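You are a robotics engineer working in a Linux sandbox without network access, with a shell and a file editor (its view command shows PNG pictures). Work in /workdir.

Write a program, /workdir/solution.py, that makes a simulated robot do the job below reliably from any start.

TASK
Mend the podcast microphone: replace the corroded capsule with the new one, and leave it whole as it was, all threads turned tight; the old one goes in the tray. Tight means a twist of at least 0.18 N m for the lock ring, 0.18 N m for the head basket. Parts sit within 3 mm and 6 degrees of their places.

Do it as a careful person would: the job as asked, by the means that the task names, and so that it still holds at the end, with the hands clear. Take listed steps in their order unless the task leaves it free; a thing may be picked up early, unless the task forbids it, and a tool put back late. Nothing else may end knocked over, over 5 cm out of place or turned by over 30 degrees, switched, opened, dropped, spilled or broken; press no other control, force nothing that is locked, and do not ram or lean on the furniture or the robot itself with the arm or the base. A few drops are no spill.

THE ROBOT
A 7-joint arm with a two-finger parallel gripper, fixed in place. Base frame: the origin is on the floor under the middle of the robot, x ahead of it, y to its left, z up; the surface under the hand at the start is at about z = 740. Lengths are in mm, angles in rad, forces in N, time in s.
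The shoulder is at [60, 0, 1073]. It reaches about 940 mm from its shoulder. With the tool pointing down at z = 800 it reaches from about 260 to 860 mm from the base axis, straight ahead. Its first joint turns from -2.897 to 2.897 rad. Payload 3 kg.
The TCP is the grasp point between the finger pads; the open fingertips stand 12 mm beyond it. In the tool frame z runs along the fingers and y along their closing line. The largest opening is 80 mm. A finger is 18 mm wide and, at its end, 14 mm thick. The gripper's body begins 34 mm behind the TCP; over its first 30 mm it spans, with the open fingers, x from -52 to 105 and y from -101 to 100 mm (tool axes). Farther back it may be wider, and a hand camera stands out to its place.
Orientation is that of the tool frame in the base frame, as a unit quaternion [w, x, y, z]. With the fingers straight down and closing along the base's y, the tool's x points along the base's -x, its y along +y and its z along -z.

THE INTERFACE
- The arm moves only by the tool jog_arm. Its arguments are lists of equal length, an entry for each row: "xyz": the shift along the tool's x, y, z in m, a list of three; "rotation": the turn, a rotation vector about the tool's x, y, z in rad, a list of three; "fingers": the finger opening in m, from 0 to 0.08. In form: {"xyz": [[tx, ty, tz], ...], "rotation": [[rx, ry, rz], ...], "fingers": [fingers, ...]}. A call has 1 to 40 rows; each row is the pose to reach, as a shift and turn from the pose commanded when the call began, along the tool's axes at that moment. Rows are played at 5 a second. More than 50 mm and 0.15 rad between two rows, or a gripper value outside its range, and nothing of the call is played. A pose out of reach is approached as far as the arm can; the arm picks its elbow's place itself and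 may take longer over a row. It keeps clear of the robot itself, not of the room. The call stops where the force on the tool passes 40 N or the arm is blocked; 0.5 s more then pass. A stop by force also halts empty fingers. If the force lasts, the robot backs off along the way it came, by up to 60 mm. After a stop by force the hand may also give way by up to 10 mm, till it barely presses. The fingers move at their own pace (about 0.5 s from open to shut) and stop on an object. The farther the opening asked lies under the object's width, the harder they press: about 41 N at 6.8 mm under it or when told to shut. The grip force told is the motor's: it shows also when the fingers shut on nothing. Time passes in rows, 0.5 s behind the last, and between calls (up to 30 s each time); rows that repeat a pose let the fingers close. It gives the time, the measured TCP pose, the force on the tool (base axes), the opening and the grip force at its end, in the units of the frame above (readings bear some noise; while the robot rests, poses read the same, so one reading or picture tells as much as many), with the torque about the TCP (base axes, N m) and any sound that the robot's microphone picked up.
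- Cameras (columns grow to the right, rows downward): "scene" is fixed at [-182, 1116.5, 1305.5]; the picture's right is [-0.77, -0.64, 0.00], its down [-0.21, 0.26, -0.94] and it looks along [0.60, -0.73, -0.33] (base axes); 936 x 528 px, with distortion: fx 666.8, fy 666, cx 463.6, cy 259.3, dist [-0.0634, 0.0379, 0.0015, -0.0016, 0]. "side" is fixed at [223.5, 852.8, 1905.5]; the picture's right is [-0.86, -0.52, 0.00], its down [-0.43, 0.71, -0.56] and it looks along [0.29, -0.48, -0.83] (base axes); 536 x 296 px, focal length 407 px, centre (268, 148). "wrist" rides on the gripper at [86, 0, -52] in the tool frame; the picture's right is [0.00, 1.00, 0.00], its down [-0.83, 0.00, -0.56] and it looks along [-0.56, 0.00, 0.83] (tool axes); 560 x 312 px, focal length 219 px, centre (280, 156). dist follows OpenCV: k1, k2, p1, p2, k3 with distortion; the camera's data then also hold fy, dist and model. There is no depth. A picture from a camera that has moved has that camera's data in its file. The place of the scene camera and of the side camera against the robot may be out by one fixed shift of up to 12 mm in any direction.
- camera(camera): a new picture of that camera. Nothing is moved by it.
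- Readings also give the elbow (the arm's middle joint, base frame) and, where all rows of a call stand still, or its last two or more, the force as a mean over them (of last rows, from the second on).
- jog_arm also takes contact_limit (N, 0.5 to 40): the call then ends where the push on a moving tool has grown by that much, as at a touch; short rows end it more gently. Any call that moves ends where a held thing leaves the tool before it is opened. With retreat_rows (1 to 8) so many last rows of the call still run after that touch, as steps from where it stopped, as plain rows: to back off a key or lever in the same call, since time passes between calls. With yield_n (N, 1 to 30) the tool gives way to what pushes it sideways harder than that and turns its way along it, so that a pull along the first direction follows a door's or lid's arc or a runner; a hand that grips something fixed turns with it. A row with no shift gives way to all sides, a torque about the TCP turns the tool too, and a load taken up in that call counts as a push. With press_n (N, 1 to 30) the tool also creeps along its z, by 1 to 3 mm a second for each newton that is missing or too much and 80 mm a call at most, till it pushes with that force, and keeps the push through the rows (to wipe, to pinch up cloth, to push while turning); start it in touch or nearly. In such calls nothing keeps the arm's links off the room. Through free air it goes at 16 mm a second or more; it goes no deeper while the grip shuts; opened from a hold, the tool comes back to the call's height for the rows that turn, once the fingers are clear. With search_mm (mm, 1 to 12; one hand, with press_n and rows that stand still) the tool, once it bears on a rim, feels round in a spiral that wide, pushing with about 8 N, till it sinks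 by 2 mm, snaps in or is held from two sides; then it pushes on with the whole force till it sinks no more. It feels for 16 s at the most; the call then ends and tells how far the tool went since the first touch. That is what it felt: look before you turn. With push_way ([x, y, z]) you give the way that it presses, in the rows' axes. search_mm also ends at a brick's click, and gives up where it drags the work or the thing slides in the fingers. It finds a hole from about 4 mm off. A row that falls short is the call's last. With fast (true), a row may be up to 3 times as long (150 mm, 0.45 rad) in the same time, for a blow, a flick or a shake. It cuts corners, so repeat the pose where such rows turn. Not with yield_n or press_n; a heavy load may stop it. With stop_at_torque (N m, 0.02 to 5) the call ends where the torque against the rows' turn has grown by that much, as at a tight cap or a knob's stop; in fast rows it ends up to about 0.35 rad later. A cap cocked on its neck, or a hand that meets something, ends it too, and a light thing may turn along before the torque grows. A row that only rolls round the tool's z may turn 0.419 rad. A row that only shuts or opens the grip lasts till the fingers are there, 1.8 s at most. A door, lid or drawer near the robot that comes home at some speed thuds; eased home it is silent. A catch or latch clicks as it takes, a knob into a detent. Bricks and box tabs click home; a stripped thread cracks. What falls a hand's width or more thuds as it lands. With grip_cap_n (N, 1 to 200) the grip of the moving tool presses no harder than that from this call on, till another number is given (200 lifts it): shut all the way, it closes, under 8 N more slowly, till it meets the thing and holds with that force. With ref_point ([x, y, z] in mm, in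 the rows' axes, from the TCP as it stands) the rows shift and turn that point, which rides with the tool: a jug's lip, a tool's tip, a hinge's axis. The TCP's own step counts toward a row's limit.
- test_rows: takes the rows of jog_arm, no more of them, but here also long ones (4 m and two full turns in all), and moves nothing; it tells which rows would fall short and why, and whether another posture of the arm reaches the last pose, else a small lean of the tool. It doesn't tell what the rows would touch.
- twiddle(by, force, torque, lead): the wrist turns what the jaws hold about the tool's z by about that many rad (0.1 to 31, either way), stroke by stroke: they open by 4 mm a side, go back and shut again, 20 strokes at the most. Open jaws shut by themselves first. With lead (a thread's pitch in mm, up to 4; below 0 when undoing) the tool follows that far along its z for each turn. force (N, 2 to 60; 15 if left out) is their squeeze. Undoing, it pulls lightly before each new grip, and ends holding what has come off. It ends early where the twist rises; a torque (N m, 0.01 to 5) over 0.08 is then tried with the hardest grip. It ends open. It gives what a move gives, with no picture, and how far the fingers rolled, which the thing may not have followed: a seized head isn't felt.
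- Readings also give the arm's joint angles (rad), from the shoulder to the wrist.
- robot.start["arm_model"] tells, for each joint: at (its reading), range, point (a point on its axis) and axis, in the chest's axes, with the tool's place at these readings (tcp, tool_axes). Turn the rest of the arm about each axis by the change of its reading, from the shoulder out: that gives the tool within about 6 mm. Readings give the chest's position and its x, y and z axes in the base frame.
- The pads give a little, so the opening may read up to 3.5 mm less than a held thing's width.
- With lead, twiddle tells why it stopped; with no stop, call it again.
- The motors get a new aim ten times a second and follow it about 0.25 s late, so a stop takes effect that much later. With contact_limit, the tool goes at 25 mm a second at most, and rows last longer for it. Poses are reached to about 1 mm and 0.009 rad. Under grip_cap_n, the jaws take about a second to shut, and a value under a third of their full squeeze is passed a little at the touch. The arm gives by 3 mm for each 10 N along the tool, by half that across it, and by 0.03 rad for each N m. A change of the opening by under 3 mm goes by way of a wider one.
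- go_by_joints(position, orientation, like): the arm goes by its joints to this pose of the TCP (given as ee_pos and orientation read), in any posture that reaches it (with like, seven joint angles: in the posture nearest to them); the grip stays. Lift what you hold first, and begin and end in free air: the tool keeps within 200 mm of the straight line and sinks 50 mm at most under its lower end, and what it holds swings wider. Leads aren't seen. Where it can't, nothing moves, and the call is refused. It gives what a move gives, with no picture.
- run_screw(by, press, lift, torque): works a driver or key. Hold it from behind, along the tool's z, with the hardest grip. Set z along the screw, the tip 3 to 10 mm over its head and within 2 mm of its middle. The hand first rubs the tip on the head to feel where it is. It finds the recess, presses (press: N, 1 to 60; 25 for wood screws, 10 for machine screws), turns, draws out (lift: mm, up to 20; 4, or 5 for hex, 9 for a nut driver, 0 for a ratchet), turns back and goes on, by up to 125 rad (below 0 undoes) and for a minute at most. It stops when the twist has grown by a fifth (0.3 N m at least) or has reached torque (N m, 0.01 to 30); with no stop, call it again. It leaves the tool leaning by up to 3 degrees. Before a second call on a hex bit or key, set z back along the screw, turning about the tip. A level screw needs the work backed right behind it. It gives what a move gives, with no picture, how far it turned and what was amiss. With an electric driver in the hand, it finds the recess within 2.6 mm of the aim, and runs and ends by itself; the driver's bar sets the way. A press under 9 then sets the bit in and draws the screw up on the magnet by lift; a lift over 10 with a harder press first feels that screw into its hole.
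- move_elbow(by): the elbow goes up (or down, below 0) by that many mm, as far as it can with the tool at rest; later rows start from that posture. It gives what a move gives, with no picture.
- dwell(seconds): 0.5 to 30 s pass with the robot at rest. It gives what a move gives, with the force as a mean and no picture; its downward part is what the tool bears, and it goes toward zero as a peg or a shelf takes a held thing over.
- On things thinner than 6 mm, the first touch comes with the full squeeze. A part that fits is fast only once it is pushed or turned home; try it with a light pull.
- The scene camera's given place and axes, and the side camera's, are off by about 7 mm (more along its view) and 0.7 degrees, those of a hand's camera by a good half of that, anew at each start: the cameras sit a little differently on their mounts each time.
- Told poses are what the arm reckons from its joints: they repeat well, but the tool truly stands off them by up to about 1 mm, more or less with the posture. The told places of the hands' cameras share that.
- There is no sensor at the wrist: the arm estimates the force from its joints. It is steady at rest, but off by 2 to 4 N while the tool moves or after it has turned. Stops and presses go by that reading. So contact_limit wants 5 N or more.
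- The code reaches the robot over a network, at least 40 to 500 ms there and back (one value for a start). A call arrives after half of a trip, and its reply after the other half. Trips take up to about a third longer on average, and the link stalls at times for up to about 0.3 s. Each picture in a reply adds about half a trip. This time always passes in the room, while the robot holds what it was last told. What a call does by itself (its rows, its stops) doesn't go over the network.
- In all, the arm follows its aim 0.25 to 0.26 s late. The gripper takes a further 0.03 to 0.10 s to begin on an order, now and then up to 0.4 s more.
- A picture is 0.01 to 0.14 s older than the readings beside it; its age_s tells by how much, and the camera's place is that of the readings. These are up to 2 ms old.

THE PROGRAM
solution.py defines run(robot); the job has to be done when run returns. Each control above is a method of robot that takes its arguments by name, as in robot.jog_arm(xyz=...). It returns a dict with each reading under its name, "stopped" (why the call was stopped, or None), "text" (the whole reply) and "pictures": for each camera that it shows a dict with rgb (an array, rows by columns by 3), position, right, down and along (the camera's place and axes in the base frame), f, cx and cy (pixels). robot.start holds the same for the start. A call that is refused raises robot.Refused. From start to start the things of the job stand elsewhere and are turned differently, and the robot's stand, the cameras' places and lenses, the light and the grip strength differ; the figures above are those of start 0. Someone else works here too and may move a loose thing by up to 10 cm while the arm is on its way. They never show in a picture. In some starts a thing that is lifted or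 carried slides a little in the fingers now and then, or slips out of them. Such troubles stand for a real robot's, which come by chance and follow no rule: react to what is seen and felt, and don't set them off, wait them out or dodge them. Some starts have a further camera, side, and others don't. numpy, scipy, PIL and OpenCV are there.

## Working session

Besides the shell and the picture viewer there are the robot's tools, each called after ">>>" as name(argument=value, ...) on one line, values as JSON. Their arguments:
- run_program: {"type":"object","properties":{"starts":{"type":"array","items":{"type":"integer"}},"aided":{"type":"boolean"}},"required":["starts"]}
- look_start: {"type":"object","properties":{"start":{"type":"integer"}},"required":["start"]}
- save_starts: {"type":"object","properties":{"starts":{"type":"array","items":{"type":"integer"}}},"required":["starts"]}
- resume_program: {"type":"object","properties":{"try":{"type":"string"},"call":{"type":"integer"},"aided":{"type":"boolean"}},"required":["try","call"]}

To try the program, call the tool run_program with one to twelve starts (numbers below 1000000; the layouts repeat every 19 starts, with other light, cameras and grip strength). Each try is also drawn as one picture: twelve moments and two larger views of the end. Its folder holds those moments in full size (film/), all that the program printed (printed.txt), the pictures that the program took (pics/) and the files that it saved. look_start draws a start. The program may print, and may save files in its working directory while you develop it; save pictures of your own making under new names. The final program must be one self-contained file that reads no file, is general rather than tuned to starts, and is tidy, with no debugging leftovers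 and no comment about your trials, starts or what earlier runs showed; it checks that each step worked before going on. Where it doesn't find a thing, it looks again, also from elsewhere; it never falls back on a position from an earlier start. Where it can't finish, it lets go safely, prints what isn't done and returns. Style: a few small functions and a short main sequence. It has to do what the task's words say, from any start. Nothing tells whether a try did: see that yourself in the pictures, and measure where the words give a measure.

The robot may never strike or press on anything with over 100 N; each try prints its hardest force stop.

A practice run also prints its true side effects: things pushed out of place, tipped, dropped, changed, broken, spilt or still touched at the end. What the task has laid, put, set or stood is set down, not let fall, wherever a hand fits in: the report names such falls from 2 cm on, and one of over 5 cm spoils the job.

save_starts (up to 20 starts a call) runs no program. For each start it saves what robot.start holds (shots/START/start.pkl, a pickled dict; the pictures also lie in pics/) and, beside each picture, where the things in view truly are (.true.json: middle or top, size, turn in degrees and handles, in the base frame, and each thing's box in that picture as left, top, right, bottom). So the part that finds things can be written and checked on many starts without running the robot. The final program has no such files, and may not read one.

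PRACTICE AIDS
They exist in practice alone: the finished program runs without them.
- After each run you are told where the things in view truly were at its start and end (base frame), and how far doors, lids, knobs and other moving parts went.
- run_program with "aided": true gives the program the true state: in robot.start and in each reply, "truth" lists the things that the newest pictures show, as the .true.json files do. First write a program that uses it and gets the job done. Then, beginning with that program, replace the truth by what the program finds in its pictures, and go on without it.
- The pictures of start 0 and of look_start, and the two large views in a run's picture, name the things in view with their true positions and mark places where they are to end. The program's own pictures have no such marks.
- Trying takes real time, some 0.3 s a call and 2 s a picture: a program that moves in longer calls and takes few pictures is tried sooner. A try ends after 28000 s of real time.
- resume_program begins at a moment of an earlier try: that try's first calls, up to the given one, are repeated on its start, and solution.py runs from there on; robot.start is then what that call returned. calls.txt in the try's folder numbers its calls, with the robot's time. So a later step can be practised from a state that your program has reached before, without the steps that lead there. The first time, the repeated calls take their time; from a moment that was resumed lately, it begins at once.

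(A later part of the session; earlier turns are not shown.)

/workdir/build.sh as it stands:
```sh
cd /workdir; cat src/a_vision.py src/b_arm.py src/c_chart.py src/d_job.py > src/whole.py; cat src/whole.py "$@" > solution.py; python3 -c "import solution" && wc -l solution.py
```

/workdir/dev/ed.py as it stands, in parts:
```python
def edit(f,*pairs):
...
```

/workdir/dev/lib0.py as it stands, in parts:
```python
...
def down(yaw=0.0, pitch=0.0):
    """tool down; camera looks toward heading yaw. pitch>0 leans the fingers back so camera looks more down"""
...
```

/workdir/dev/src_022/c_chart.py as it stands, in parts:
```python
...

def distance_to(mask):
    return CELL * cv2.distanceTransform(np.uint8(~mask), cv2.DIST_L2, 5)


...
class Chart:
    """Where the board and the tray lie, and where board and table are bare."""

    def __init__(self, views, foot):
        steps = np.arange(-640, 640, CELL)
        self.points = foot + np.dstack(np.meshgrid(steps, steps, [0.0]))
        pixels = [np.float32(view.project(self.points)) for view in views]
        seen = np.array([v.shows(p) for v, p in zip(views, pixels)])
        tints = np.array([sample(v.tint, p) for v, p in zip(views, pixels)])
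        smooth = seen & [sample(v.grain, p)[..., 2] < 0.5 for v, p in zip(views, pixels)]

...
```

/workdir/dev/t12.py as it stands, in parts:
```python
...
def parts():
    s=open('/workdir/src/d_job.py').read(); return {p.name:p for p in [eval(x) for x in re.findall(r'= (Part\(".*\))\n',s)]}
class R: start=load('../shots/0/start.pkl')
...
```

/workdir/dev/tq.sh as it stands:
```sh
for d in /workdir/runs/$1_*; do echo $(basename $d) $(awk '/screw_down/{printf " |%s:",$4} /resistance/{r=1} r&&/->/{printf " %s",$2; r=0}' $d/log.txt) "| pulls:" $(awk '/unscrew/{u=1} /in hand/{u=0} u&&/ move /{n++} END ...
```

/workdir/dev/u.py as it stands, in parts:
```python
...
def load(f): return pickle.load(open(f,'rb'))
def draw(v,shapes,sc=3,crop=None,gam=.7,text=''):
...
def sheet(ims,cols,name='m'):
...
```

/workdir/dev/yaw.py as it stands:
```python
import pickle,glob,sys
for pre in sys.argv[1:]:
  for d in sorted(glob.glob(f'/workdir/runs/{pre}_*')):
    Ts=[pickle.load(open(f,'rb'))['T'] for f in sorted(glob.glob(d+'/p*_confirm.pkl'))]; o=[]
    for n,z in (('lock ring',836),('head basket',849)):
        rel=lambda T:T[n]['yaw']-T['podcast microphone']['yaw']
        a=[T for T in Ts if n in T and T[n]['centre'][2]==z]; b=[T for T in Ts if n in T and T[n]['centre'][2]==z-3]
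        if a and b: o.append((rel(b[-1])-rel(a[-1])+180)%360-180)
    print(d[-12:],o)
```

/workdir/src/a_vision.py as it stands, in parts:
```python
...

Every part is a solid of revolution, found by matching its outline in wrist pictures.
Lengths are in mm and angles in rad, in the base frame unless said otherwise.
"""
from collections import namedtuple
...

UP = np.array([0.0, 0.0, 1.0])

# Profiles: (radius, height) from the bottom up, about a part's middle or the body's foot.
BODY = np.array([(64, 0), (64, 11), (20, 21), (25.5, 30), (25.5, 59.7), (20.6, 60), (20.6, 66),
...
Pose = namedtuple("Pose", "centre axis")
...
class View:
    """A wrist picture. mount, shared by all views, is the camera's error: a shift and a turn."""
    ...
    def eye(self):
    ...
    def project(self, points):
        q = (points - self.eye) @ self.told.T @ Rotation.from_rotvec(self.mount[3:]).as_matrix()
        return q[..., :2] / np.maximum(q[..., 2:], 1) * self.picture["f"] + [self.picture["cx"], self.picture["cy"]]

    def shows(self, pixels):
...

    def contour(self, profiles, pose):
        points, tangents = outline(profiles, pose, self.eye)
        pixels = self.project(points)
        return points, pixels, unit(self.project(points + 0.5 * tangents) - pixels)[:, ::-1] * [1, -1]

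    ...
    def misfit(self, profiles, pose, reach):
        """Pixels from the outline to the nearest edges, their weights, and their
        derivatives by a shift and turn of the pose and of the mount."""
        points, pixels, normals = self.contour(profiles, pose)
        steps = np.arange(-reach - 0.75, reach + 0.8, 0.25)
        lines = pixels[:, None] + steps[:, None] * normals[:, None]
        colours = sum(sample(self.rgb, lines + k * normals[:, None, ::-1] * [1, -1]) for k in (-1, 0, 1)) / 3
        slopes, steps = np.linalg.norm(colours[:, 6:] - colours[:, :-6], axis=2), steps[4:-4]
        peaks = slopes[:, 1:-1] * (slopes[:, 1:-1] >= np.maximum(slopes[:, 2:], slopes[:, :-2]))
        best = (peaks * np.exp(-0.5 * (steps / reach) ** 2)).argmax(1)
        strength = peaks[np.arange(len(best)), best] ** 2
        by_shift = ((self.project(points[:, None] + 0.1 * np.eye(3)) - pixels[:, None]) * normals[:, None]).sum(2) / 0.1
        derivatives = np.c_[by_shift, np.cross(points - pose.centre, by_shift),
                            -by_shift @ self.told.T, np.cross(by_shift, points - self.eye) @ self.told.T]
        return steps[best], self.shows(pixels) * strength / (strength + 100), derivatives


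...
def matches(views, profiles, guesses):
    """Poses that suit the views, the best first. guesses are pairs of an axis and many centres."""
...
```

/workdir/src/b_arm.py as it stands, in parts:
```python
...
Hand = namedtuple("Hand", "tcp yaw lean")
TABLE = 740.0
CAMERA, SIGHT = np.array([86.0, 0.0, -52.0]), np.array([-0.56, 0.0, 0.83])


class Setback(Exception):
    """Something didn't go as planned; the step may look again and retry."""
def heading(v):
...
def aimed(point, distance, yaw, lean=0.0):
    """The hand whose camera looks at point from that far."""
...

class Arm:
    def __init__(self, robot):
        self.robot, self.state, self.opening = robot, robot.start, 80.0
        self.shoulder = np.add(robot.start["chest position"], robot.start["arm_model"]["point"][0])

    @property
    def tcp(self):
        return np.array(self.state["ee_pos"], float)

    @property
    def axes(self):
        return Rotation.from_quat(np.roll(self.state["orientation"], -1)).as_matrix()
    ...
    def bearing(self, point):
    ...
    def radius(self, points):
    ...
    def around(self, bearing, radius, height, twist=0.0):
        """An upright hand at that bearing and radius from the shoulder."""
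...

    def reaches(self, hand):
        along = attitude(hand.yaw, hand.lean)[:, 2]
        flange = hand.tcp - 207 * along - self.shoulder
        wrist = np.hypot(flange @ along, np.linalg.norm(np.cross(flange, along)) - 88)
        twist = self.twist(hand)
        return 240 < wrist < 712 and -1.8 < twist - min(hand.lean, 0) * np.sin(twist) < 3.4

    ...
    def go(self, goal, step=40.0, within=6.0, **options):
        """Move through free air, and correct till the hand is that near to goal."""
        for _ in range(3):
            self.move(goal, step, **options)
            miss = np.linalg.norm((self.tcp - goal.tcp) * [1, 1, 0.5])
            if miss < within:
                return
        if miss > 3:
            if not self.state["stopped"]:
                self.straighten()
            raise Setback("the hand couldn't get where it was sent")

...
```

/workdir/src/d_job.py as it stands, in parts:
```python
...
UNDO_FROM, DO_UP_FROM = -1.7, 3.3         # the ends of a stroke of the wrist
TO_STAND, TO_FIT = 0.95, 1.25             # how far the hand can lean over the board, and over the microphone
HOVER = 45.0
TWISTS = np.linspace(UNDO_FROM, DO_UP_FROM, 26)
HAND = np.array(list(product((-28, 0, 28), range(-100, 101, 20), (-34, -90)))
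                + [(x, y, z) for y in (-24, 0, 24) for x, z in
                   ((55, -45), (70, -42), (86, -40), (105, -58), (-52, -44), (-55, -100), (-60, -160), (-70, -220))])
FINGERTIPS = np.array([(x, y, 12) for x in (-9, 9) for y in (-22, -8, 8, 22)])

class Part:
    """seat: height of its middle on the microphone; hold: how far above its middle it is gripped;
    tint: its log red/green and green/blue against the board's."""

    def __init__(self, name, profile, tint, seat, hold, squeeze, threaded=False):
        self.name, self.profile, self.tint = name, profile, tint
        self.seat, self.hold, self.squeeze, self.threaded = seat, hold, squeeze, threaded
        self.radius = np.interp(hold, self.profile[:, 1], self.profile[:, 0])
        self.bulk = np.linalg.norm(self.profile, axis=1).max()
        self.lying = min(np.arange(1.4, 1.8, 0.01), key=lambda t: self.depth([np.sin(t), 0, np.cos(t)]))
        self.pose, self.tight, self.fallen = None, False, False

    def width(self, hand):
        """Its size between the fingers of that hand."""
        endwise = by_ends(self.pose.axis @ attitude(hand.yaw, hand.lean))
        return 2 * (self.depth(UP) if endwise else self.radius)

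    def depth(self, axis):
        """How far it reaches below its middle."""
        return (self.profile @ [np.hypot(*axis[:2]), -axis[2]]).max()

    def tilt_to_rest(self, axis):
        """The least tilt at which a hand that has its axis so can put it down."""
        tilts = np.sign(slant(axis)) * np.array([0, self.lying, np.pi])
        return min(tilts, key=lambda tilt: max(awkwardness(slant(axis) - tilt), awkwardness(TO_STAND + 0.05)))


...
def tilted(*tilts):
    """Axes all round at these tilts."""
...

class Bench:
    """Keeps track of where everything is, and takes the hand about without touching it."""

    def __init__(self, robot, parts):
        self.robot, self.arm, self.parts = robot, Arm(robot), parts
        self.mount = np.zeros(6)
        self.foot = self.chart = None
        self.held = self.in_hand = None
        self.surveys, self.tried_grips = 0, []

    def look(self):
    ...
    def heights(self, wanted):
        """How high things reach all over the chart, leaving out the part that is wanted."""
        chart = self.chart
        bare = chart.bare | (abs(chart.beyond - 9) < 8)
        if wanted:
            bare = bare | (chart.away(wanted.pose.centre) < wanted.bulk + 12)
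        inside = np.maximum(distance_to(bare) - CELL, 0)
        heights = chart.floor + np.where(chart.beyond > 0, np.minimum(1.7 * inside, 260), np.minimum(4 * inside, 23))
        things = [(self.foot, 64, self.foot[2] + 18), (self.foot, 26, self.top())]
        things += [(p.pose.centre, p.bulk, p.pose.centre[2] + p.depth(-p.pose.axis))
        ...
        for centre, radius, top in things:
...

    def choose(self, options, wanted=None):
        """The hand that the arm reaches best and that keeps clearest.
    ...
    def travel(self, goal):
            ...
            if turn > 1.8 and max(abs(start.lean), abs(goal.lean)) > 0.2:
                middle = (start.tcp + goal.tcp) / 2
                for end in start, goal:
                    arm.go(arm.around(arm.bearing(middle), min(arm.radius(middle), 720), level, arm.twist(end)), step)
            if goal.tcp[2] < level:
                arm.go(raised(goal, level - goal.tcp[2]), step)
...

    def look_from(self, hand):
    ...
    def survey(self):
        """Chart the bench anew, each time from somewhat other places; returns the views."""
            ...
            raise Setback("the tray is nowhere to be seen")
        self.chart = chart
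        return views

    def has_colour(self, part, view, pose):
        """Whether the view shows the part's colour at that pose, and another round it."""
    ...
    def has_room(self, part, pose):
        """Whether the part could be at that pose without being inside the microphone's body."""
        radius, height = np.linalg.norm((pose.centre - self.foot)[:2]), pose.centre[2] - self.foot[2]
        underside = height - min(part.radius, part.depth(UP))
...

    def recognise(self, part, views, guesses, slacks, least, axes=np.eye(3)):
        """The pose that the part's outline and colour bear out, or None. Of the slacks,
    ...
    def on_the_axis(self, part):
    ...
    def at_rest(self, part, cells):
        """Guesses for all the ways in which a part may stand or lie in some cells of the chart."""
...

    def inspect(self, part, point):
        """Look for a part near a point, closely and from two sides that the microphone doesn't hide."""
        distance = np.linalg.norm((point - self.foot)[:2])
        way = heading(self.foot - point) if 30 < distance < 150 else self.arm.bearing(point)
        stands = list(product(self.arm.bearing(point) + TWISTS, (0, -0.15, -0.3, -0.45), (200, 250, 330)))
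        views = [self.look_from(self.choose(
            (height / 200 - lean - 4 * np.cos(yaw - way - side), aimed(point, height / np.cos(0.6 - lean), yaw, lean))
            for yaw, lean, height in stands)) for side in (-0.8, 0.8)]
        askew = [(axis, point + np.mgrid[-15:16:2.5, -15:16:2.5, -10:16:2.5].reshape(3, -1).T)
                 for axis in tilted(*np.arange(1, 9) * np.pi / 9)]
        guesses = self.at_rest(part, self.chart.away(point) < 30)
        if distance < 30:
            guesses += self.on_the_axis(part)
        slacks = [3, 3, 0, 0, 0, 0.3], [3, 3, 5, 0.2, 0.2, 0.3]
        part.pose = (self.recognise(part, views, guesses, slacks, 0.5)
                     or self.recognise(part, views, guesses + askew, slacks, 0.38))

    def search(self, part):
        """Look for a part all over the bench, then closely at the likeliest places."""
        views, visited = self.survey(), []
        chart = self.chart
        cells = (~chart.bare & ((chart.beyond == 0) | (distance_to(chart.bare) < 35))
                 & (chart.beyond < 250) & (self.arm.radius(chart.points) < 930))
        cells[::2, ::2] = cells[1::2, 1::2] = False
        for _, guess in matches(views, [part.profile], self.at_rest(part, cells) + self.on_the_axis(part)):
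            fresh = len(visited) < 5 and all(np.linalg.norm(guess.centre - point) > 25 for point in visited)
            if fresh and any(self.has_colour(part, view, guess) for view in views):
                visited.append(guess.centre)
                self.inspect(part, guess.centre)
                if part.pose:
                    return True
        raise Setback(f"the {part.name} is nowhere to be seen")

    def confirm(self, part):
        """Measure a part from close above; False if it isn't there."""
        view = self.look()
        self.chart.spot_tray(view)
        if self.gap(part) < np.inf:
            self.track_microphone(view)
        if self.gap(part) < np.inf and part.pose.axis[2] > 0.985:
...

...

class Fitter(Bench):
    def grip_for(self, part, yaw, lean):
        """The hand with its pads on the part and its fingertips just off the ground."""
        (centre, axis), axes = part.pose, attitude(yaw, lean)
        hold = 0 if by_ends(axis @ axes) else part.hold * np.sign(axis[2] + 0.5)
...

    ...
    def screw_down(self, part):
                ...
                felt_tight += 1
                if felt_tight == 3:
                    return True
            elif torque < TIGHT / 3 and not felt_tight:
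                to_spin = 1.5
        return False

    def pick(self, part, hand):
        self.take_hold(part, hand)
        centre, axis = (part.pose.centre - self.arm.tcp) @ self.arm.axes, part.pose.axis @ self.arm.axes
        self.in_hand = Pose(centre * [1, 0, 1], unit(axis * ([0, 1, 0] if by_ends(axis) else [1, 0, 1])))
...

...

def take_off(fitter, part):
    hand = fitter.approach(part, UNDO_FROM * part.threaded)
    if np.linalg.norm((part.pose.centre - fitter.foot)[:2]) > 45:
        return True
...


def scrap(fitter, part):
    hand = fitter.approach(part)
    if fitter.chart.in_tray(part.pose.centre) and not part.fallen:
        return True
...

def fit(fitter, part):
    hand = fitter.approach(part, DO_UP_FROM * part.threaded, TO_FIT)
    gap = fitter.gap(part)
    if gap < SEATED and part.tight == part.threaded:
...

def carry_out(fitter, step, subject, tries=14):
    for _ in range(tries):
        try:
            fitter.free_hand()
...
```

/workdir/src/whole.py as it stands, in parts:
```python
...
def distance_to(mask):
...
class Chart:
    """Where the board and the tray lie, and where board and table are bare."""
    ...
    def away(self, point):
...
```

```bash
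cd /workdir/dev && python3 - <<'E'
from ed import edit
s=open('../src/d_job.py').read()
a=s.index('    def inspect(self'); b=s.index('    def confirm(self')
new='''    def inspect(self, part, point):
        """Look for a part near a point, closely and from two sides that the microphone doesn't hide."""
        distance = np.linalg.norm((point - self.foot)[:2])
        way = heading(self.foot - point) if 30 < distance < 150 else self.arm.bearing(point)
        stands = list(product(self.arm.bearing(point) + TWISTS, (0, -0.15, -0.3, -0.45), (200, 250, 330)))
        views = [self.look_from(self.choose(
            (height / 200 - lean - 4 * np.cos(yaw - way - side), aimed(point, height / np.cos(0.6 - lean), yaw, lean))
            for yaw, lean, height in stands)) for side in (-0.8, 0.8)]
        guesses = self.at_rest(part, self.chart.away(point) < 30)
        if distance < 30:
            guesses += self.on_the_axis(part)
        slacks = [3, 3, 0, 0, 0, 0.3], [3, 3, 5, 0.2, 0.2, 0.3]
        part.pose = self.recognise(part, views, guesses, slacks, 0.5)
        if not part.pose and self.chart.beyond[self.chart.cells(point)] < 40:
            part.pose = self.recognise(part, views, guesses + propped_up(point), slacks, 0.38)

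    def likely_places(self, part, views):
        """A few places where the views hint at the part; those that once were bare count more."""
        chart, first, places = self.chart, self.first_chart, []
        cells = (~chart.bare & ((chart.beyond == 0) | (distance_to(chart.bare) < 35))
                 & (chart.beyond < 300) & (self.arm.radius(chart.points) < 930))
        cells[::2, ::2] = cells[1::2, 1::2] = False
        novelty = 0.15 * (distance_to(~first.bare) > 5)
        hints = matches(views, [part.profile], self.at_rest(part, cells) + self.on_the_axis(part))
        for _, guess in sorted(hints, key=lambda hint: -hint[0] - novelty[first.cells(hint[1].centre)]):
            fresh = len(places) < 5 and all(np.linalg.norm(guess.centre - place) > 25 for place in places)
            if fresh and self.has_room(part, guess) and any(self.has_colour(part, v, guess) for v in views):
                places.append(guess.centre)
        return places + [self.foot + (part.seat + 10) * UP]

    def search(self, part):
        """Look for a part all over the bench, then closely at the likeliest places."""
        for place in self.likely_places(part, self.survey()):
            self.inspect(part, place)
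            if part.pose:
                return True
        raise Setback(f"the {part.name} is nowhere to be seen")

'''
open('../src/d_job.py','w').write(s[:a]+new+s[b:])
edit('src/d_job.py',
'''

class Bench:''','''

def propped_up(point):
    """Guesses for a part near a point that rests on something else, at any tilt."""
    centres = point + np.mgrid[-15:16:2.5, -15:16:2.5, -10:16:2.5].reshape(3, -1).T
    return [(axis, centres) for axis in tilted(*np.linspace(0, np.pi, 10))]


class Bench:''',
'self.foot = self.chart = None','self.foot = self.chart = self.first_chart = None',
'''        self.chart = chart
''','''        self.chart, self.first_chart = chart, self.first_chart or chart
''',
'''        """Whether the part could be at that pose without being inside the microphone's body."""
''','''        """Whether the part could be at that pose without being inside the table or the microphone."""
        if pose.centre[2] - part.depth(pose.axis) < TABLE - 5:
            return False
''')
edit('src/b_arm.py',
'''            if miss < within:
                return
''','''            if miss < within:
                return
            if any(word in (self.state["stopped"] or "") for word in ("blocked", "passed")):
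                raise Setback("something is in the arm's way")
''')
E
cd /workdir; sh build.sh dev/hooks.py dev/drops.py; cd dev; cat > t13.py <<'E'
from t12 import *
for d in sys.argv[1:]:
    L=open(f'../runs/{d}/log.txt').read(); cnt={}
    F=sorted(glob.glob(f'../runs/{d}/p*_survey.pkl')); N=8 if d>='030' else 7
    s0=[load(f) for f in F[:N]]; c0=Chart([View(x['pictures']['wrist'],s0[0]['mount']) for x in s0],s0[0]['foot'])
    for n,k in re.findall(r' search (\w+ \w+)\n[^\n]*survey\n[^\n]* inspect [\s\S]*?REC inspect p(\d+)',L):
        k=int(k); cnt[n]=cnt.get(n,0)+1
        if cnt[n]>2: continue
        sv=[load(f) for f in F if k-N-2<int(f.split('/p')[-1][:3])<k]; r=sv[-1]
        P=parts(); b=Fitter(R,list(P.values())); b.mount=r['mount']; b.foot=r['foot']; t=np.array(r['T'][n]['centre'])
        for m,p in r['poses'].items(): P[m].pose=p and Pose(*p)
        vs=[View(x['pictures']['wrist'],b.mount) for x in sv]; b.chart=Chart(vs,b.foot); b.first_chart=c0; t0=time.time()
        print(d,n,[int(np.linalg.norm(x-t)) for x in b.likely_places(P[n],vs)],'%.0fs'%(time.time()-t0),flush=True)
E
nproc; ls ../runs | grep -E "^0(29|30)" | xargs -P 4 -n 1 python3 t13.py | sort
```

```text
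1065 solution.py
2
029_start11 head basket [1, 50, 817, 253, 547, 298] 35s
029_start11 lock ring [1433, 1273, 1391, 1410, 1392, 1406] 28s
029_start11 new capsule [0, 277, 598, 499, 291, 191] 25s
029_start14 head basket [1, 25, 51, 59, 51, 129] 34s
029_start14 lock ring [7, 380, 469, 103, 76, 105] 27s
029_start14 new capsule [1, 521, 770, 671, 476, 361] 25s
029_start18 corroded capsule [2, 317, 427, 394, 418, 152] 35s
029_start18 head basket [2, 185, 181, 369, 31, 133] 35s
029_start18 new capsule [3, 820, 75, 456, 244, 236] 22s
029_start2 head basket [991, 1107, 996, 1118, 1032, 1000] 36s
029_start2 head basket [991, 998, 984, 1133, 997, 1000] 31s
029_start2 new capsule [1, 151, 397, 448, 504, 171] 22s
029_start3 foam insert [2, 149, 143, 157, 91, 149] 24s
029_start3 head basket [2, 272, 297, 51, 35, 275] 33s
029_start3 lock ring [1, 282, 259, 687, 659, 187] 32s
029_start3 lock ring [4, 183, 280, 128, 188, 187] 26s
029_start3 new capsule [3, 66, 480, 68, 486, 269] 23s
029_start7 new capsule [0, 480, 359, 183, 87, 256] 25s
029_start7 new capsule [449, 432, 402, 428, 494, 340] 26s
030_start1 head basket [3, 299, 39, 603, 518, 302] 39s
030_start1 new capsule [287, 4, 390, 328, 439, 290] 31s
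030_start1 new capsule [3, 617, 654, 604, 54, 267] 24s
030_start12 corroded capsule [2, 246, 280, 233, 192, 238] 42s
030_start12 corroded capsule [6, 410, 429, 435, 363, 203] 37s
030_start12 foam insert [1, 201, 152, 169, 127, 157] 29s
030_start12 head basket [10, 211, 35, 263, 421, 214] 35s
030_start12 lock ring [0, 280, 34, 393, 427, 242] 18s
030_start12 lock ring [10, 177, 158, 444, 25, 236] 26s
030_start12 new capsule [2, 300, 200, 268, 748, 128] 25s
030_start12 new capsule [2, 516, 438, 163, 137, 163] 25s
030_start14 corroded capsule [1, 430, 471, 530, 493, 309] 43s
030_start14 new capsule [1, 955, 104, 753, 72, 361] 31s
030_start18 lock ring [623, 378, 419, 98, 4, 98] 34s
030_start18 new capsule [1, 817, 75, 461, 637, 236] 31s
030_start18 new capsule [230, 317, 12, 705, 414, 11] 36s
030_start3 foam insert [2, 25, 140, 129, 150, 146] 31s
030_start3 new capsule [3, 687, 64, 743, 607, 269] 26s
030_start5 corroded capsule [1, 271, 247, 317, 346, 140] 46s
030_start5 new capsule [1, 930, 773, 290, 104, 341] 31s
030_start7 corroded capsule [111, 268, 268, 343, 355, 13] 15s
030_start7 corroded capsule [115, 165, 266, 368, 343, 13] 14s
030_start7 head basket [2, 580, 72, 289, 318, 7] 25s
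030_start7 lock ring [507, 456, 4, 405, 537, 98] 14s
030_start7 new capsule [0, 544, 480, 629, 673, 256] 29s
030_start9 corroded capsule [2, 432, 333, 400, 362, 199] 16s
030_start9 foam insert [1, 86, 62, 148] 39s
030_start9 lock ring [1179, 1220, 1212, 1194, 1167, 1186] 12s
030_start9 lock ring [1218, 1597, 1119, 1620, 984, 1186] 15s
030_start9 new capsule [2, 503, 635, 453, 561, 224] 25s
```

```bash
cd /workdir/dev; ls ../runs/030_start5 | head -90 | tr '\n' ' '; cat > t17.py <<'E'
from u import *
from whole import *
import re
d='030_start5'; L=open(f'../runs/{d}/log.txt').read(); ims=[]
for who,k,n,ce in re.findall(r'REC (confirm|check_hold) p(\d+) (\w+ \w+) P\(\[(.*?)\]',L):
    r=load(glob.glob(f'../runs/{d}/p{int(k):03d}_*')[0]); v=View(r['pictures']['wrist'],r['mount'])
    ims.append(draw(v,[],sc=2,crop=(np.array(ce.split(),float),60),text=n))
sheet(ims[:28],7)
E
python3 t17.py
```

```text
calls.txt film film.png log.txt p001_find_microphone.pkl p002_calibrate.pkl p003_calibrate.pkl p004_calibrate.pkl p005_calibrate.pkl p006_calibrate.pkl p007_calibrate.pkl p008_calibrate.pkl p009_survey.pkl p010_survey.pkl p011_survey.pkl p012_survey.pkl p013_survey.pkl p014_survey.pkl p015_survey.pkl p016_survey.pkl p017_inspect.pkl p018_inspect.pkl p019_confirm.pkl p020_offer.pkl p021_confirm.pkl p022_confirm.pkl p023_offer.pkl p024_confirm.pkl p025_confirm.pkl p026_offer.pkl p027_confirm.pkl p028_confirm.pkl p029_survey.pkl p030_survey.pkl p031_survey.pkl p032_survey.pkl p033_survey.pkl p034_survey.pkl p035_survey.pkl p036_survey.pkl p037_inspect.pkl p038_inspect.pkl p039_confirm.pkl p040_offer.pkl p041_offer.pkl p042_offer.pkl p043_confirm.pkl p044_confirm.pkl p045_offer.pkl p046_confirm.pkl p047_confirm.pkl p048_offer.pkl p049_confirm.pkl p050_confirm.pkl p051_confirm.pkl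 p052_offer.pkl p053_confirm.pkl p054_confirm.pkl p055_offer.pkl p056_confirm.pkl p057_confirm.pkl pics printed.txt solution.py 
```

View /workdir/pics/m.png

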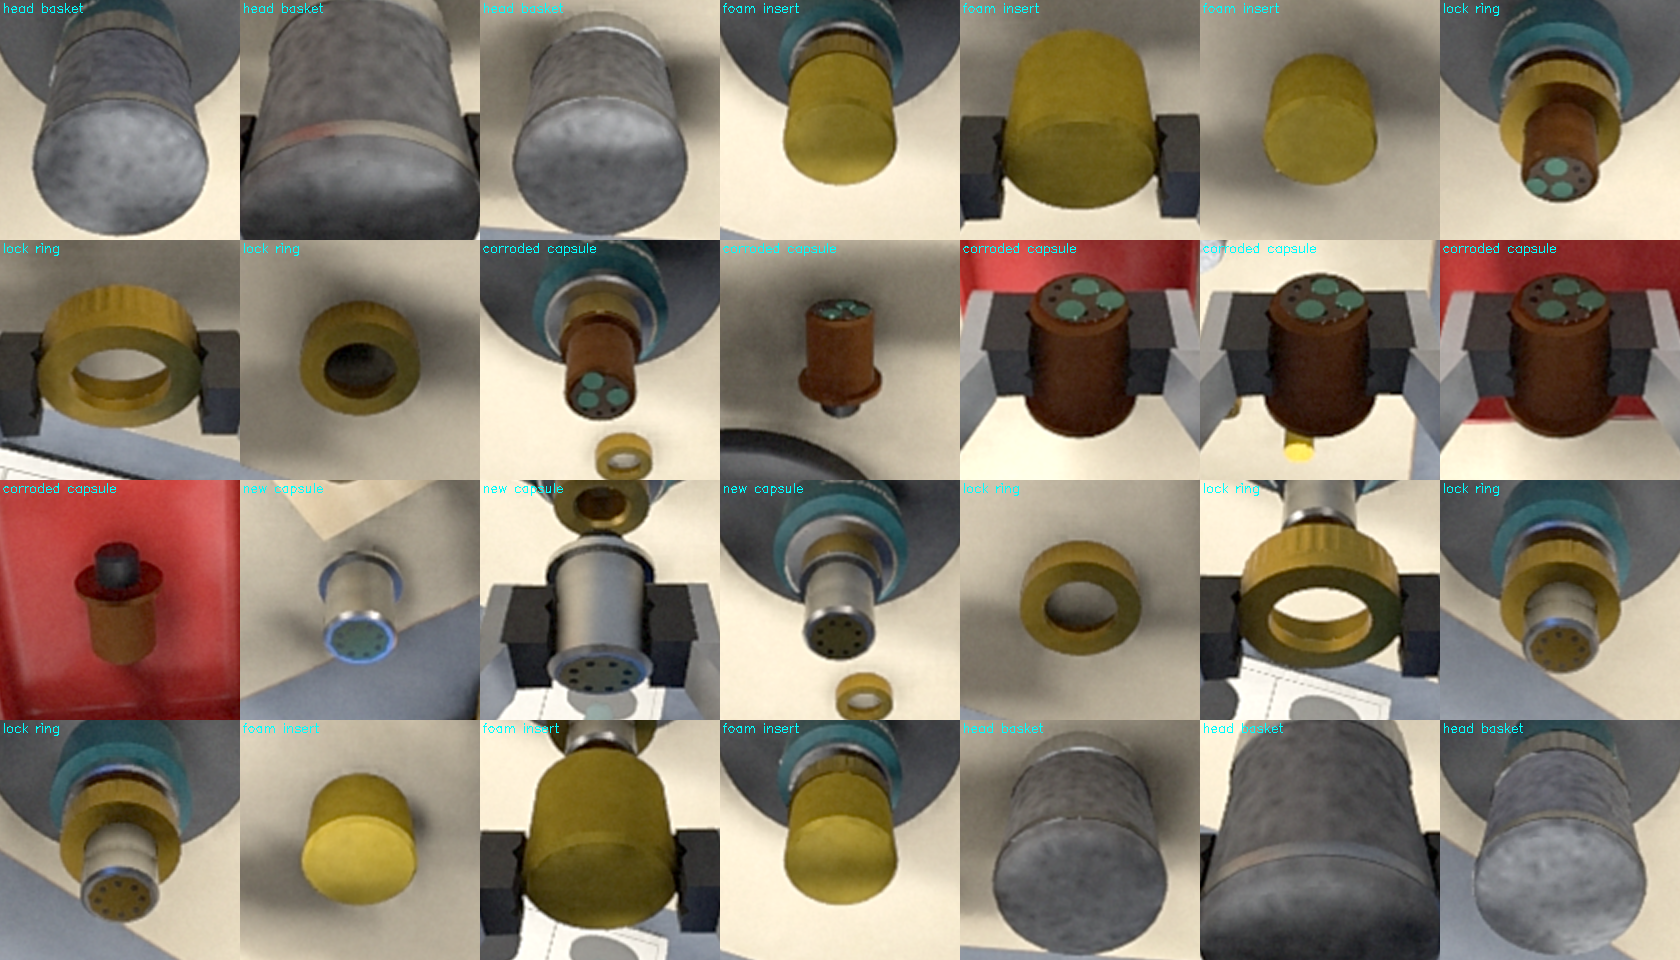

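```bash
cd /workdir; cp -r src dev/src_031; cd dev && python3 - <<'E'
from ed import edit
edit('src/a_vision.py',
'''Every part is a solid of revolution, found by matching its outline in wrist pictures.
Lengths are in mm and angles in rad, in the base frame unless said otherwise.
''','''The head basket, foam insert and lock ring come off and are stood on the board; the old capsule
goes in the tray; then the new capsule and the three parts go on, and both threads are tightened.

Every part is a solid of revolution, found by matching its outline in wrist pictures.
Lengths are in mm and angles in rad, in the base frame unless said otherwise.
''',
'''UP = np.array([0.0, 0.0, 1.0])
''','''UP = np.array([0.0, 0.0, 1.0])
TABLE = 740.0
''',
'''        return q[..., :2] / np.maximum(q[..., 2:], 1) * self.picture["f"] + [self.picture["cx"], self.picture["cy"]]
''','''        f, cx, cy = (self.picture[k] for k in ("f", "cx", "cy"))
        return f * q[..., :2] / np.maximum(q[..., 2:], 1) + [cx, cy]
''',
'''    def contour(self, profiles, pose):
''','''    def contour(self, profiles, pose):
        """The outline's points, their pixels, and its normals in the picture."""
''',
'''        by_shift = ((self.project(points[:, None] + 0.1 * np.eye(3)) - pixels[:, None]) * normals[:, None]).sum(2) / 0.1
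''','''        nudged = self.project(points[:, None] + 0.1 * np.eye(3)) - pixels[:, None]
        by_shift = (nudged * normals[:, None]).sum(2) / 0.1
''')
edit('src/b_arm.py',
'''TABLE = 740.0
CAMERA, SIGHT = np.array([86.0, 0.0, -52.0]), np.array([-0.56, 0.0, 0.83])
''','''CAMERA, SIGHT = np.array([86.0, 0.0, -52.0]), np.array([-0.56, 0.0, 0.83])    # in the tool frame
''',
'''class Arm:
''','''class Arm:
    """The robot's controls, in terms of hand poses."""

''',
'''    def reaches(self, hand):
''','''    def reaches(self, hand):
        """Whether the wrist is at a fair distance from the shoulder, and the last joint within its range."""
''')
edit('src/c_chart.py',
'''def distance_to(mask):
''','''def distance_to(mask):
    """How far each cell is from the nearest one of the mask."""
''',
'''    """Where the board and the tray lie, and where board and table are bare."""
''','''    """The bench in cells: which are bare, which are the tray, how far each lies beyond the board."""
''')
edit('src/d_job.py',
'''HOVER = 45.0
TWISTS = np.linspace(UNDO_FROM, DO_UP_FROM, 26)
HAND = np.array(list(product((-28, 0, 28), range(-100, 101, 20), (-34, -90)))
                + [(x, y, z) for y in (-24, 0, 24) for x, z in
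                   ((55, -45), (70, -42), (86, -40), (105, -58), (-52, -44), (-55, -100), (-60, -160), (-70, -220))])
''','''HOVER = 45.0                              # the height over a grip from which a part is measured
TWISTS = np.linspace(UNDO_FROM, DO_UP_FROM, 26)

# Points on the gripper's body, the camera and the wrist, in the tool frame.
SPINE = [(55, -45), (70, -42), (86, -40), (105, -58), (-52, -44), (-55, -100), (-60, -160), (-70, -220)]
HAND = np.array([*product((-28, 0, 28), range(-100, 101, 20), (-34, -90)),
                 *((x, y, z) for y in (-24, 0, 24) for x, z in SPINE)])
''',
'''    tint: its log red/green and green/blue against the board's."""
''','''    squeeze: how hard; tint: its log red/green and green/blue against the board's."""
''',
'''                middle = (start.tcp + goal.tcp) / 2
                for end in start, goal:
                    arm.go(arm.around(arm.bearing(middle), min(arm.radius(middle), 720), level, arm.twist(end)), step)
''','''                middle = (start.tcp + goal.tcp) / 2
                for twist in arm.twist(start), arm.twist(goal):
                    arm.go(arm.around(arm.bearing(middle), min(arm.radius(middle), 720), level, twist), step)
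''',
'''        heights = chart.floor + np.where(chart.beyond > 0, np.minimum(1.7 * inside, 260), np.minimum(4 * inside, 23))
''','''        heights = chart.floor + np.where(chart.beyond > 0, (1.7 * inside).clip(0, 260), (4 * inside).clip(0, 23))
''',
'''    def inspect(self, part, point):
        """Look for a part near a point, closely and from two sides that the microphone doesn't hide."""
''','''    def look_at(self, point, way):
        """A close view of a point, looking roughly that way."""
        stands = product(self.arm.bearing(point) + TWISTS, (0, -0.15, -0.3, -0.45), (200, 250, 330))
        return self.look_from(self.choose(
            (height / 200 - lean - 4 * np.cos(yaw - way), aimed(point, height / np.cos(0.6 - lean), yaw, lean))
            for yaw, lean, height in stands))

    def inspect(self, part, point):
        """Look for a part near a point, from two sides that the microphone doesn't hide."""
''',
'''        stands = list(product(self.arm.bearing(point) + TWISTS, (0, -0.15, -0.3, -0.45), (200, 250, 330)))
        views = [self.look_from(self.choose(
            (height / 200 - lean - 4 * np.cos(yaw - way - side), aimed(point, height / np.cos(0.6 - lean), yaw, lean))
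            for yaw, lean, height in stands)) for side in (-0.8, 0.8)]
''','''        views = [self.look_at(point, way + side) for side in (-0.8, 0.8)]
''',
'''class Fitter(Bench):
''','''class Fitter(Bench):
    """Picks parts up, turns them on their threads and puts them down."""

''',
'''                if felt_tight == 3:
                    return True
''','''                if felt_tight == 3:
                    print(f"the {part.name} is tight: {torque:.2f} N m")
                    return True
''',
'''    def pick(self, part, hand):
''','''    def pick(self, part, hand):
        """Grip a part and lift it, unscrewing it first if it is on its thread."""
''',
'''def take_off(fitter, part):
''','''def take_off(fitter, part):
    """Goal: the part rests on the bench, away from the microphone."""
''',
'''def scrap(fitter, part):
''','''def scrap(fitter, part):
    """Goal: the part has been set down in the tray."""
''',
'''def fit(fitter, part):
''','''def fit(fitter, part):
    """Goal: the part sits on its seat, and is tight if it has a thread."""
''',
'''def carry_out(fitter, step, subject, tries=14):
''','''def carry_out(fitter, step, subject, tries=14):
    """Repeat a step till it finds its goal met; False if it never does."""
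''')
E
cd /workdir; awk 'length>115{print FILENAME": "FNR": "length}' src/[a-d]_*.py; sh build.sh; python3 -m pyflakes solution.py 2>&1 | head; grep -n -i -E "truth|pickle|open\(|start [0-9]" solution.py
```

```text
1003 solution.py
python3.13: No module named pyflakes
```

```bash
cd /workdir; python3 dev/yaw.py 030; sh dev/tq.sh 030 | cut -c1-200
```

```text
s/030_start1 []
/030_start12 [0.0, 0.0]
/030_start14 [1.0, 0.0]
/030_start18 [0.0, -1.0]
s/030_start3 [1.0, 0.0]
s/030_start5 [-1.0, -2.0]
s/030_start7 [-69.0]
s/030_start9 []
030_start1 | pulls: 8 w 36.4 33.7 searches 5 inspects 9 lowers 3 picks 5
030_start12 |ring: 0.47 0.43 0.35 |basket: 0.89 0.72 0.40 | pulls: 8 w 37.1 33.7 searches 8 inspects 9 lowers 16 picks 21
030_start14 |ring: 0.30 0.32 0.14 0.32 |basket: 0.36 0.18 0.53 0.53 | pulls: 8 w 36.3 32.4 searches 2 inspects 2 lowers 9 picks 9
030_start18 |ring: 0.28 0.31 0.09 0.70 |basket: 0.74 0.47 0.18 0.03 0.70 | pulls: 8 w 37.0 44.0 searches 4 inspects 10 lowers 15 picks 15
030_start3 |ring: 0.41 0.45 0.04 0.12 0.50 |basket: 0.16 0.30 0.15 0.28 0.61 | pulls: 8 w 37.1 28.0 searches 2 inspects 2 lowers 10 picks 10
030_start5 |ring: 0.34 0.54 0.30 |basket: 0.61 0.46 0.41 | pulls: 8 w 37.0 35.7 searches 2 inspects 2 lowers 8 picks 9
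030_start7 | pulls: 8 w 36.5 35.9 searches 16 inspects 63 lowers 2 picks 5
030_start9 | pulls: 8 w 36.9 44.0 searches 13 inspects 72 lowers 3 picks 8
```

>>> run_program(starts=[38,39,40,41,42,43,44,45,46,47])

```text
start 38: the program ran to its end; ended at 747 s after 371 calls; force stops 0; side effects: none; picture: runs/031_start38/film.png
truly, at the start (base frame, mm): new capsule middle [514.0, 475.0, 772.0], turned -63.0 degrees; head basket middle [530.0, 310.0, 846.0], turned -90.0 degrees; tray top [530.0, 20.0, 758.0], turned -90.0 degrees; red scrap tray middle [530.0, 20.0, 765.0], turned -90.0 degrees
truly, at the end (base frame, mm): new capsule middle [529.0, 311.0, 841.0], turned -76.0 degrees; head basket middle [530.0, 310.0, 846.0], turned 139.0 degrees; corroded capsule middle [529.0, 20.0, 776.0], turned -109.0 degrees; tray top [530.0, 20.0, 758.0], turned -90.0 degrees; podcast microphone middle [530.0, 310.0, 793.0], turned -90.0 degrees; beige kit board middle [580.0, 310.0, 753.0], turned -90.0 degrees; microphone leaflet middle [850.0, 356.0, 873.0], turned -89.0 degrees; red scrap tray middle [530.0, 20.0, 765.0], turned -90.0 degrees
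the lock ring is tight: 0.38 N m
the head basket is tight: 0.30 N m
the microphone is mended

start 39: the program ran to its end; ended at 713 s after 391 calls; force stops 0; side effects: none; picture: runs/031_start39/film.png
truly, at the start (base frame, mm): new capsule middle [628.0, 509.0, 772.0], turned 60.0 degrees; head basket middle [680.0, 260.0, 846.0], turned -90.0 degrees; tray top [680.0, -30.0, 758.0], turned -90.0 degrees; podcast microphone middle [680.0, 260.0, 793.0], turned -90.0 degrees; red scrap tray middle [680.0, -30.0, 765.0], turned -90.0 degrees
truly, at the end (base frame, mm): new capsule middle [680.0, 260.0, 841.0], turned 41.0 degrees; head basket middle [680.0, 260.0, 846.0], turned 136.0 degrees; corroded capsule middle [680.0, -30.0, 776.0], turned -104.0 degrees; tray top [680.0, -30.0, 758.0], turned -90.0 degrees; podcast microphone middle [680.0, 260.0, 793.0], turned -90.0 degrees; beige kit board middle [730.0, 260.0, 753.0], turned -90.0 degrees; red scrap tray middle [680.0, -30.0, 765.0], turned -90.0 degrees; microphone leaflet middle [1025.0, 279.0, 873.0], turned -92.0 degrees
the lock ring is tight: 0.66 N m
the head basket is tight: 0.62 N m
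the microphone is mended

start 40: the program ran to its end; ended at 842 s after 388 calls; force stops 0; side effects: none; picture: runs/031_start40/film.png
truly, at the start (base frame, mm): new capsule middle [736.0, 451.0, 772.0], turned 52.0 degrees; head basket middle [680.0, 310.0, 846.0], turned -90.0 degrees; tray top [680.0, 20.0, 758.0], turned -90.0 degrees
truly, at the end (base frame, mm): new capsule middle [680.0, 309.0, 841.0], turned 32.0 degrees; head basket middle [680.0, 310.0, 846.0], turned 141.0 degrees; corroded capsule middle [679.0, 19.0, 776.0], turned -114.0 degrees; tray top [680.0, 20.0, 758.0], turned -90.0 degrees; podcast microphone middle [680.0, 310.0, 793.0], turned -91.0 degrees; beige kit board middle [730.0, 310.0, 753.0], turned -90.0 degrees; microphone leaflet middle [1001.0, 314.0, 873.0], turned -89.0 degrees; red scrap tray middle [680.0, 20.0, 765.0], turned -90.0 degrees
the lock ring is tight: 0.27 N m
the head basket is tight: 0.53 N m
the microphone is mended

start 41: the program ran to its end; ended at 726 s after 388 calls; force stops 0; side effects: none; picture: runs/031_start41/film.png
truly, at the start (base frame, mm): new capsule middle [682.0, 613.0, 772.0], turned 151.0 degrees; head basket middle [630.0, 360.0, 846.0], turned -90.0 degrees; tray top [630.0, 70.0, 758.0], turned -90.0 degrees; red scrap tray middle [630.0, 70.0, 765.0], turned -90.0 degrees; podcast microphone middle [630.0, 360.0, 793.0], turned -90.0 degrees; beige kit board middle [680.0, 360.0, 753.0], turned -90.0 degrees
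truly, at the end (base frame, mm): new capsule middle [630.0, 360.0, 841.0], turned 47.0 degrees; head basket middle [630.0, 360.0, 846.0], turned 138.0 degrees; corroded capsule middle [630.0, 70.0, 776.0], turned -115.0 degrees; tray top [630.0, 70.0, 758.0], turned -90.0 degrees; podcast microphone middle [630.0, 360.0, 793.0], turned -91.0 degrees; beige kit board middle [680.0, 360.0, 753.0], turned -90.0 degrees; red scrap tray middle [630.0, 70.0, 765.0], turned -90.0 degrees; microphone leaflet middle [955.0, 461.0, 873.0], turned -93.0 degrees
the lock ring is tight: 0.48 N m
the head basket is tight: 0.54 N m
the microphone is mended

start 42: the program ran to its end; ended at 848 s after 404 calls; force stops 0; side effects: none; picture: runs/031_start42/film.png
truly, at the start (base frame, mm): new capsule middle [609.0, 540.0, 772.0], turned 153.0 degrees; head basket middle [530.0, 360.0, 846.0], turned -90.0 degrees; tray top [530.0, 70.0, 758.0], turned -90.0 degrees; red scrap tray middle [530.0, 70.0, 765.0], turned -90.0 degrees; podcast microphone middle [530.0, 360.0, 793.0], turned -90.0 degrees; beige kit board middle [580.0, 360.0, 753.0], turned -90.0 degrees
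truly, at the end (base frame, mm): new capsule middle [530.0, 359.0, 841.0], turned 146.0 degrees; head basket middle [530.0, 360.0, 846.0], turned 135.0 degrees; corroded capsule middle [532.0, 69.0, 776.0], turned -119.0 degrees; tray top [530.0, 70.0, 758.0], turned -90.0 degrees; podcast microphone middle [530.0, 360.0, 793.0], turned -90.0 degrees; beige kit board middle [580.0, 360.0, 753.0], turned -90.0 degrees; red scrap tray middle [530.0, 70.0, 765.0], turned -90.0 degrees; microphone leaflet middle [873.0, 329.0, 873.0], turned -90.0 degrees
the lock ring is tight: 0.45 N m
the head basket is tight: 0.41 N m
the microphone is mended

start 43: the program ran to its end; ended at 779 s after 415 calls; force stops 0; side effects: none; picture: runs/031_start43/film.png
truly, at the start (base frame, mm): new capsule middle [550.0, 641.0, 772.0], turned -80.0 degrees; head basket middle [530.0, 310.0, 846.0], turned -90.0 degrees; tray top [530.0, 20.0, 758.0], turned -90.0 degrees; red scrap tray middle [530.0, 20.0, 765.0], turned -90.0 degrees; folded yellow t-shirt middle [763.0, -210.0, 777.0], turned -89.0 degrees; folded yellow t-shirt middle [772.0, -217.0, 756.0], turned -91.0 degrees; pile board middle [770.0, -215.0, 743.0], turned -90.0 degrees; podcast microphone middle [530.0, 310.0, 793.0], turned -90.0 degrees
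truly, at the end (base frame, mm): new capsule middle [530.0, 309.0, 841.0], turned -100.0 degrees; head basket middle [530.0, 309.0, 846.0], turned 138.0 degrees; corroded capsule middle [529.0, 20.0, 776.0], turned -110.0 degrees; tray top [530.0, 20.0, 758.0], turned -90.0 degrees; podcast microphone middle [530.0, 309.0, 793.0], turned -90.0 degrees; beige kit board middle [580.0, 310.0, 753.0], turned -90.0 degrees; red scrap tray middle [530.0, 20.0, 765.0], turned -90.0 degrees; microphone leaflet middle [873.0, 294.0, 873.0], turned -91.0 degrees
the lock ring is tight: 0.32 N m
the head basket is tight: 0.48 N m
the microphone is mended

start 44: the program ran to its end; ended at 891 s after 466 calls; force stops 0; side effects: none; picture: runs/031_start44/film.png
truly, at the start (base frame, mm): new capsule middle [668.0, 489.0, 772.0], turned 91.0 degrees; head basket middle [630.0, 360.0, 846.0], turned -90.0 degrees; tray top [630.0, 70.0, 758.0], turned -90.0 degrees; red scrap tray middle [630.0, 70.0, 765.0], turned -90.0 degrees
truly, at the end (base frame, mm): new capsule middle [631.0, 360.0, 841.0], turned 85.0 degrees; head basket middle [631.0, 360.0, 846.0], turned 138.0 degrees; corroded capsule middle [630.0, 67.0, 776.0], turned -116.0 degrees; tray top [630.0, 67.0, 758.0], turned -90.0 degrees; podcast microphone middle [631.0, 360.0, 793.0], turned -91.0 degrees; beige kit board middle [680.0, 360.0, 753.0], turned -90.0 degrees; microphone leaflet middle [967.0, 321.0, 873.0], turned -94.0 degrees; red scrap tray middle [630.0, 67.0, 765.0], turned -90.0 degrees
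the lock ring is tight: 0.36 N m
setback: the hand couldn't get where it was sent
setback: the hand couldn't get where it was sent
setback: the hand couldn't get where it was sent
setback: the hand couldn't get where it was sent
the head basket is tight: 0.85 N m
the microphone is mended

start 45: the program ran to its end; ended at 707 s after 396 calls; force stops 0; side effects: none; picture: runs/031_start45/film.png
truly, at the start (base frame, mm): new capsule middle [648.0, 495.0, 772.0], turned 94.0 degrees; head basket middle [580.0, 260.0, 846.0], turned -90.0 degrees; tray top [580.0, -30.0, 758.0], turned -90.0 degrees; red scrap tray middle [580.0, -30.0, 765.0], turned -90.0 degrees
truly, at the end (base frame, mm): new capsule middle [580.0, 259.0, 841.0], turned 80.0 degrees; head basket middle [579.0, 260.0, 846.0], turned 140.0 degrees; corroded capsule middle [581.0, -31.0, 776.0], turned -119.0 degrees; tray top [580.0, -30.0, 758.0], turned -90.0 degrees; podcast microphone middle [579.0, 260.0, 793.0], turned -90.0 degrees; beige kit board middle [630.0, 260.0, 753.0], turned -90.0 degrees; microphone leaflet middle [908.0, 289.0, 873.0], turned -90.0 degrees; red scrap tray middle [580.0, -30.0, 765.0], turned -90.0 degrees
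the lock ring is tight: 0.52 N m
the head basket is tight: 0.51 N m
the microphone is mended

start 46: the program ran to its end; ended at 768 s after 416 calls; force stops 0; side effects: none; picture: runs/031_start46/film.png
truly, at the start (base frame, mm): new capsule middle [507.0, 718.0, 753.0], turned 5.0 degrees; head basket middle [530.0, 310.0, 846.0], turned -90.0 degrees; tray top [530.0, 20.0, 758.0], turned -90.0 degrees
truly, at the end (base frame, mm): new capsule middle [531.0, 310.0, 841.0], turned 176.0 degrees; head basket middle [530.0, 310.0, 846.0], turned 117.0 degrees; corroded capsule middle [531.0, 20.0, 776.0], turned -121.0 degrees; tray top [530.0, 20.0, 758.0], turned -90.0 degrees; podcast microphone middle [530.0, 310.0, 793.0], turned -90.0 degrees; beige kit board middle [580.0, 310.0, 753.0], turned -90.0 degrees; microphone leaflet middle [856.0, 337.0, 873.0], turned -87.0 degrees; red scrap tray middle [530.0, 20.0, 765.0], turned -90.0 degrees
the lock ring is tight: 0.29 N m
the head basket is tight: 0.73 N m
the microphone is mended

start 47: the program ran to its end; ended at 881 s after 439 calls; force stops 0; side effects: none; picture: runs/031_start47/film.png
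truly, at the start (base frame, mm): new capsule middle [516.0, 619.0, 772.0], turned 45.0 degrees; head basket middle [530.0, 410.0, 846.0], turned -90.0 degrees; tray top [530.0, 120.0, 758.0], turned -90.0 degrees; red scrap tray middle [530.0, 120.0, 765.0], turned -90.0 degrees
truly, at the end (base frame, mm): new capsule middle [531.0, 410.0, 841.0], turned 32.0 degrees; head basket middle [530.0, 410.0, 846.0], turned 140.0 degrees; corroded capsule middle [531.0, 120.0, 776.0], turned -118.0 degrees; tray top [530.0, 120.0, 758.0], turned -90.0 degrees; podcast microphone middle [530.0, 410.0, 793.0], turned -90.0 degrees; beige kit board middle [580.0, 410.0, 753.0], turned -90.0 degrees; microphone leaflet middle [854.0, 449.0, 873.0], turned -88.0 degrees; red scrap tray middle [530.0, 120.0, 765.0], turned -90.0 degrees
setback: it slipped out of the fingers
the lock ring is tight: 0.37 N m
the head basket is tight: 0.31 N m
the microphone is mended
```

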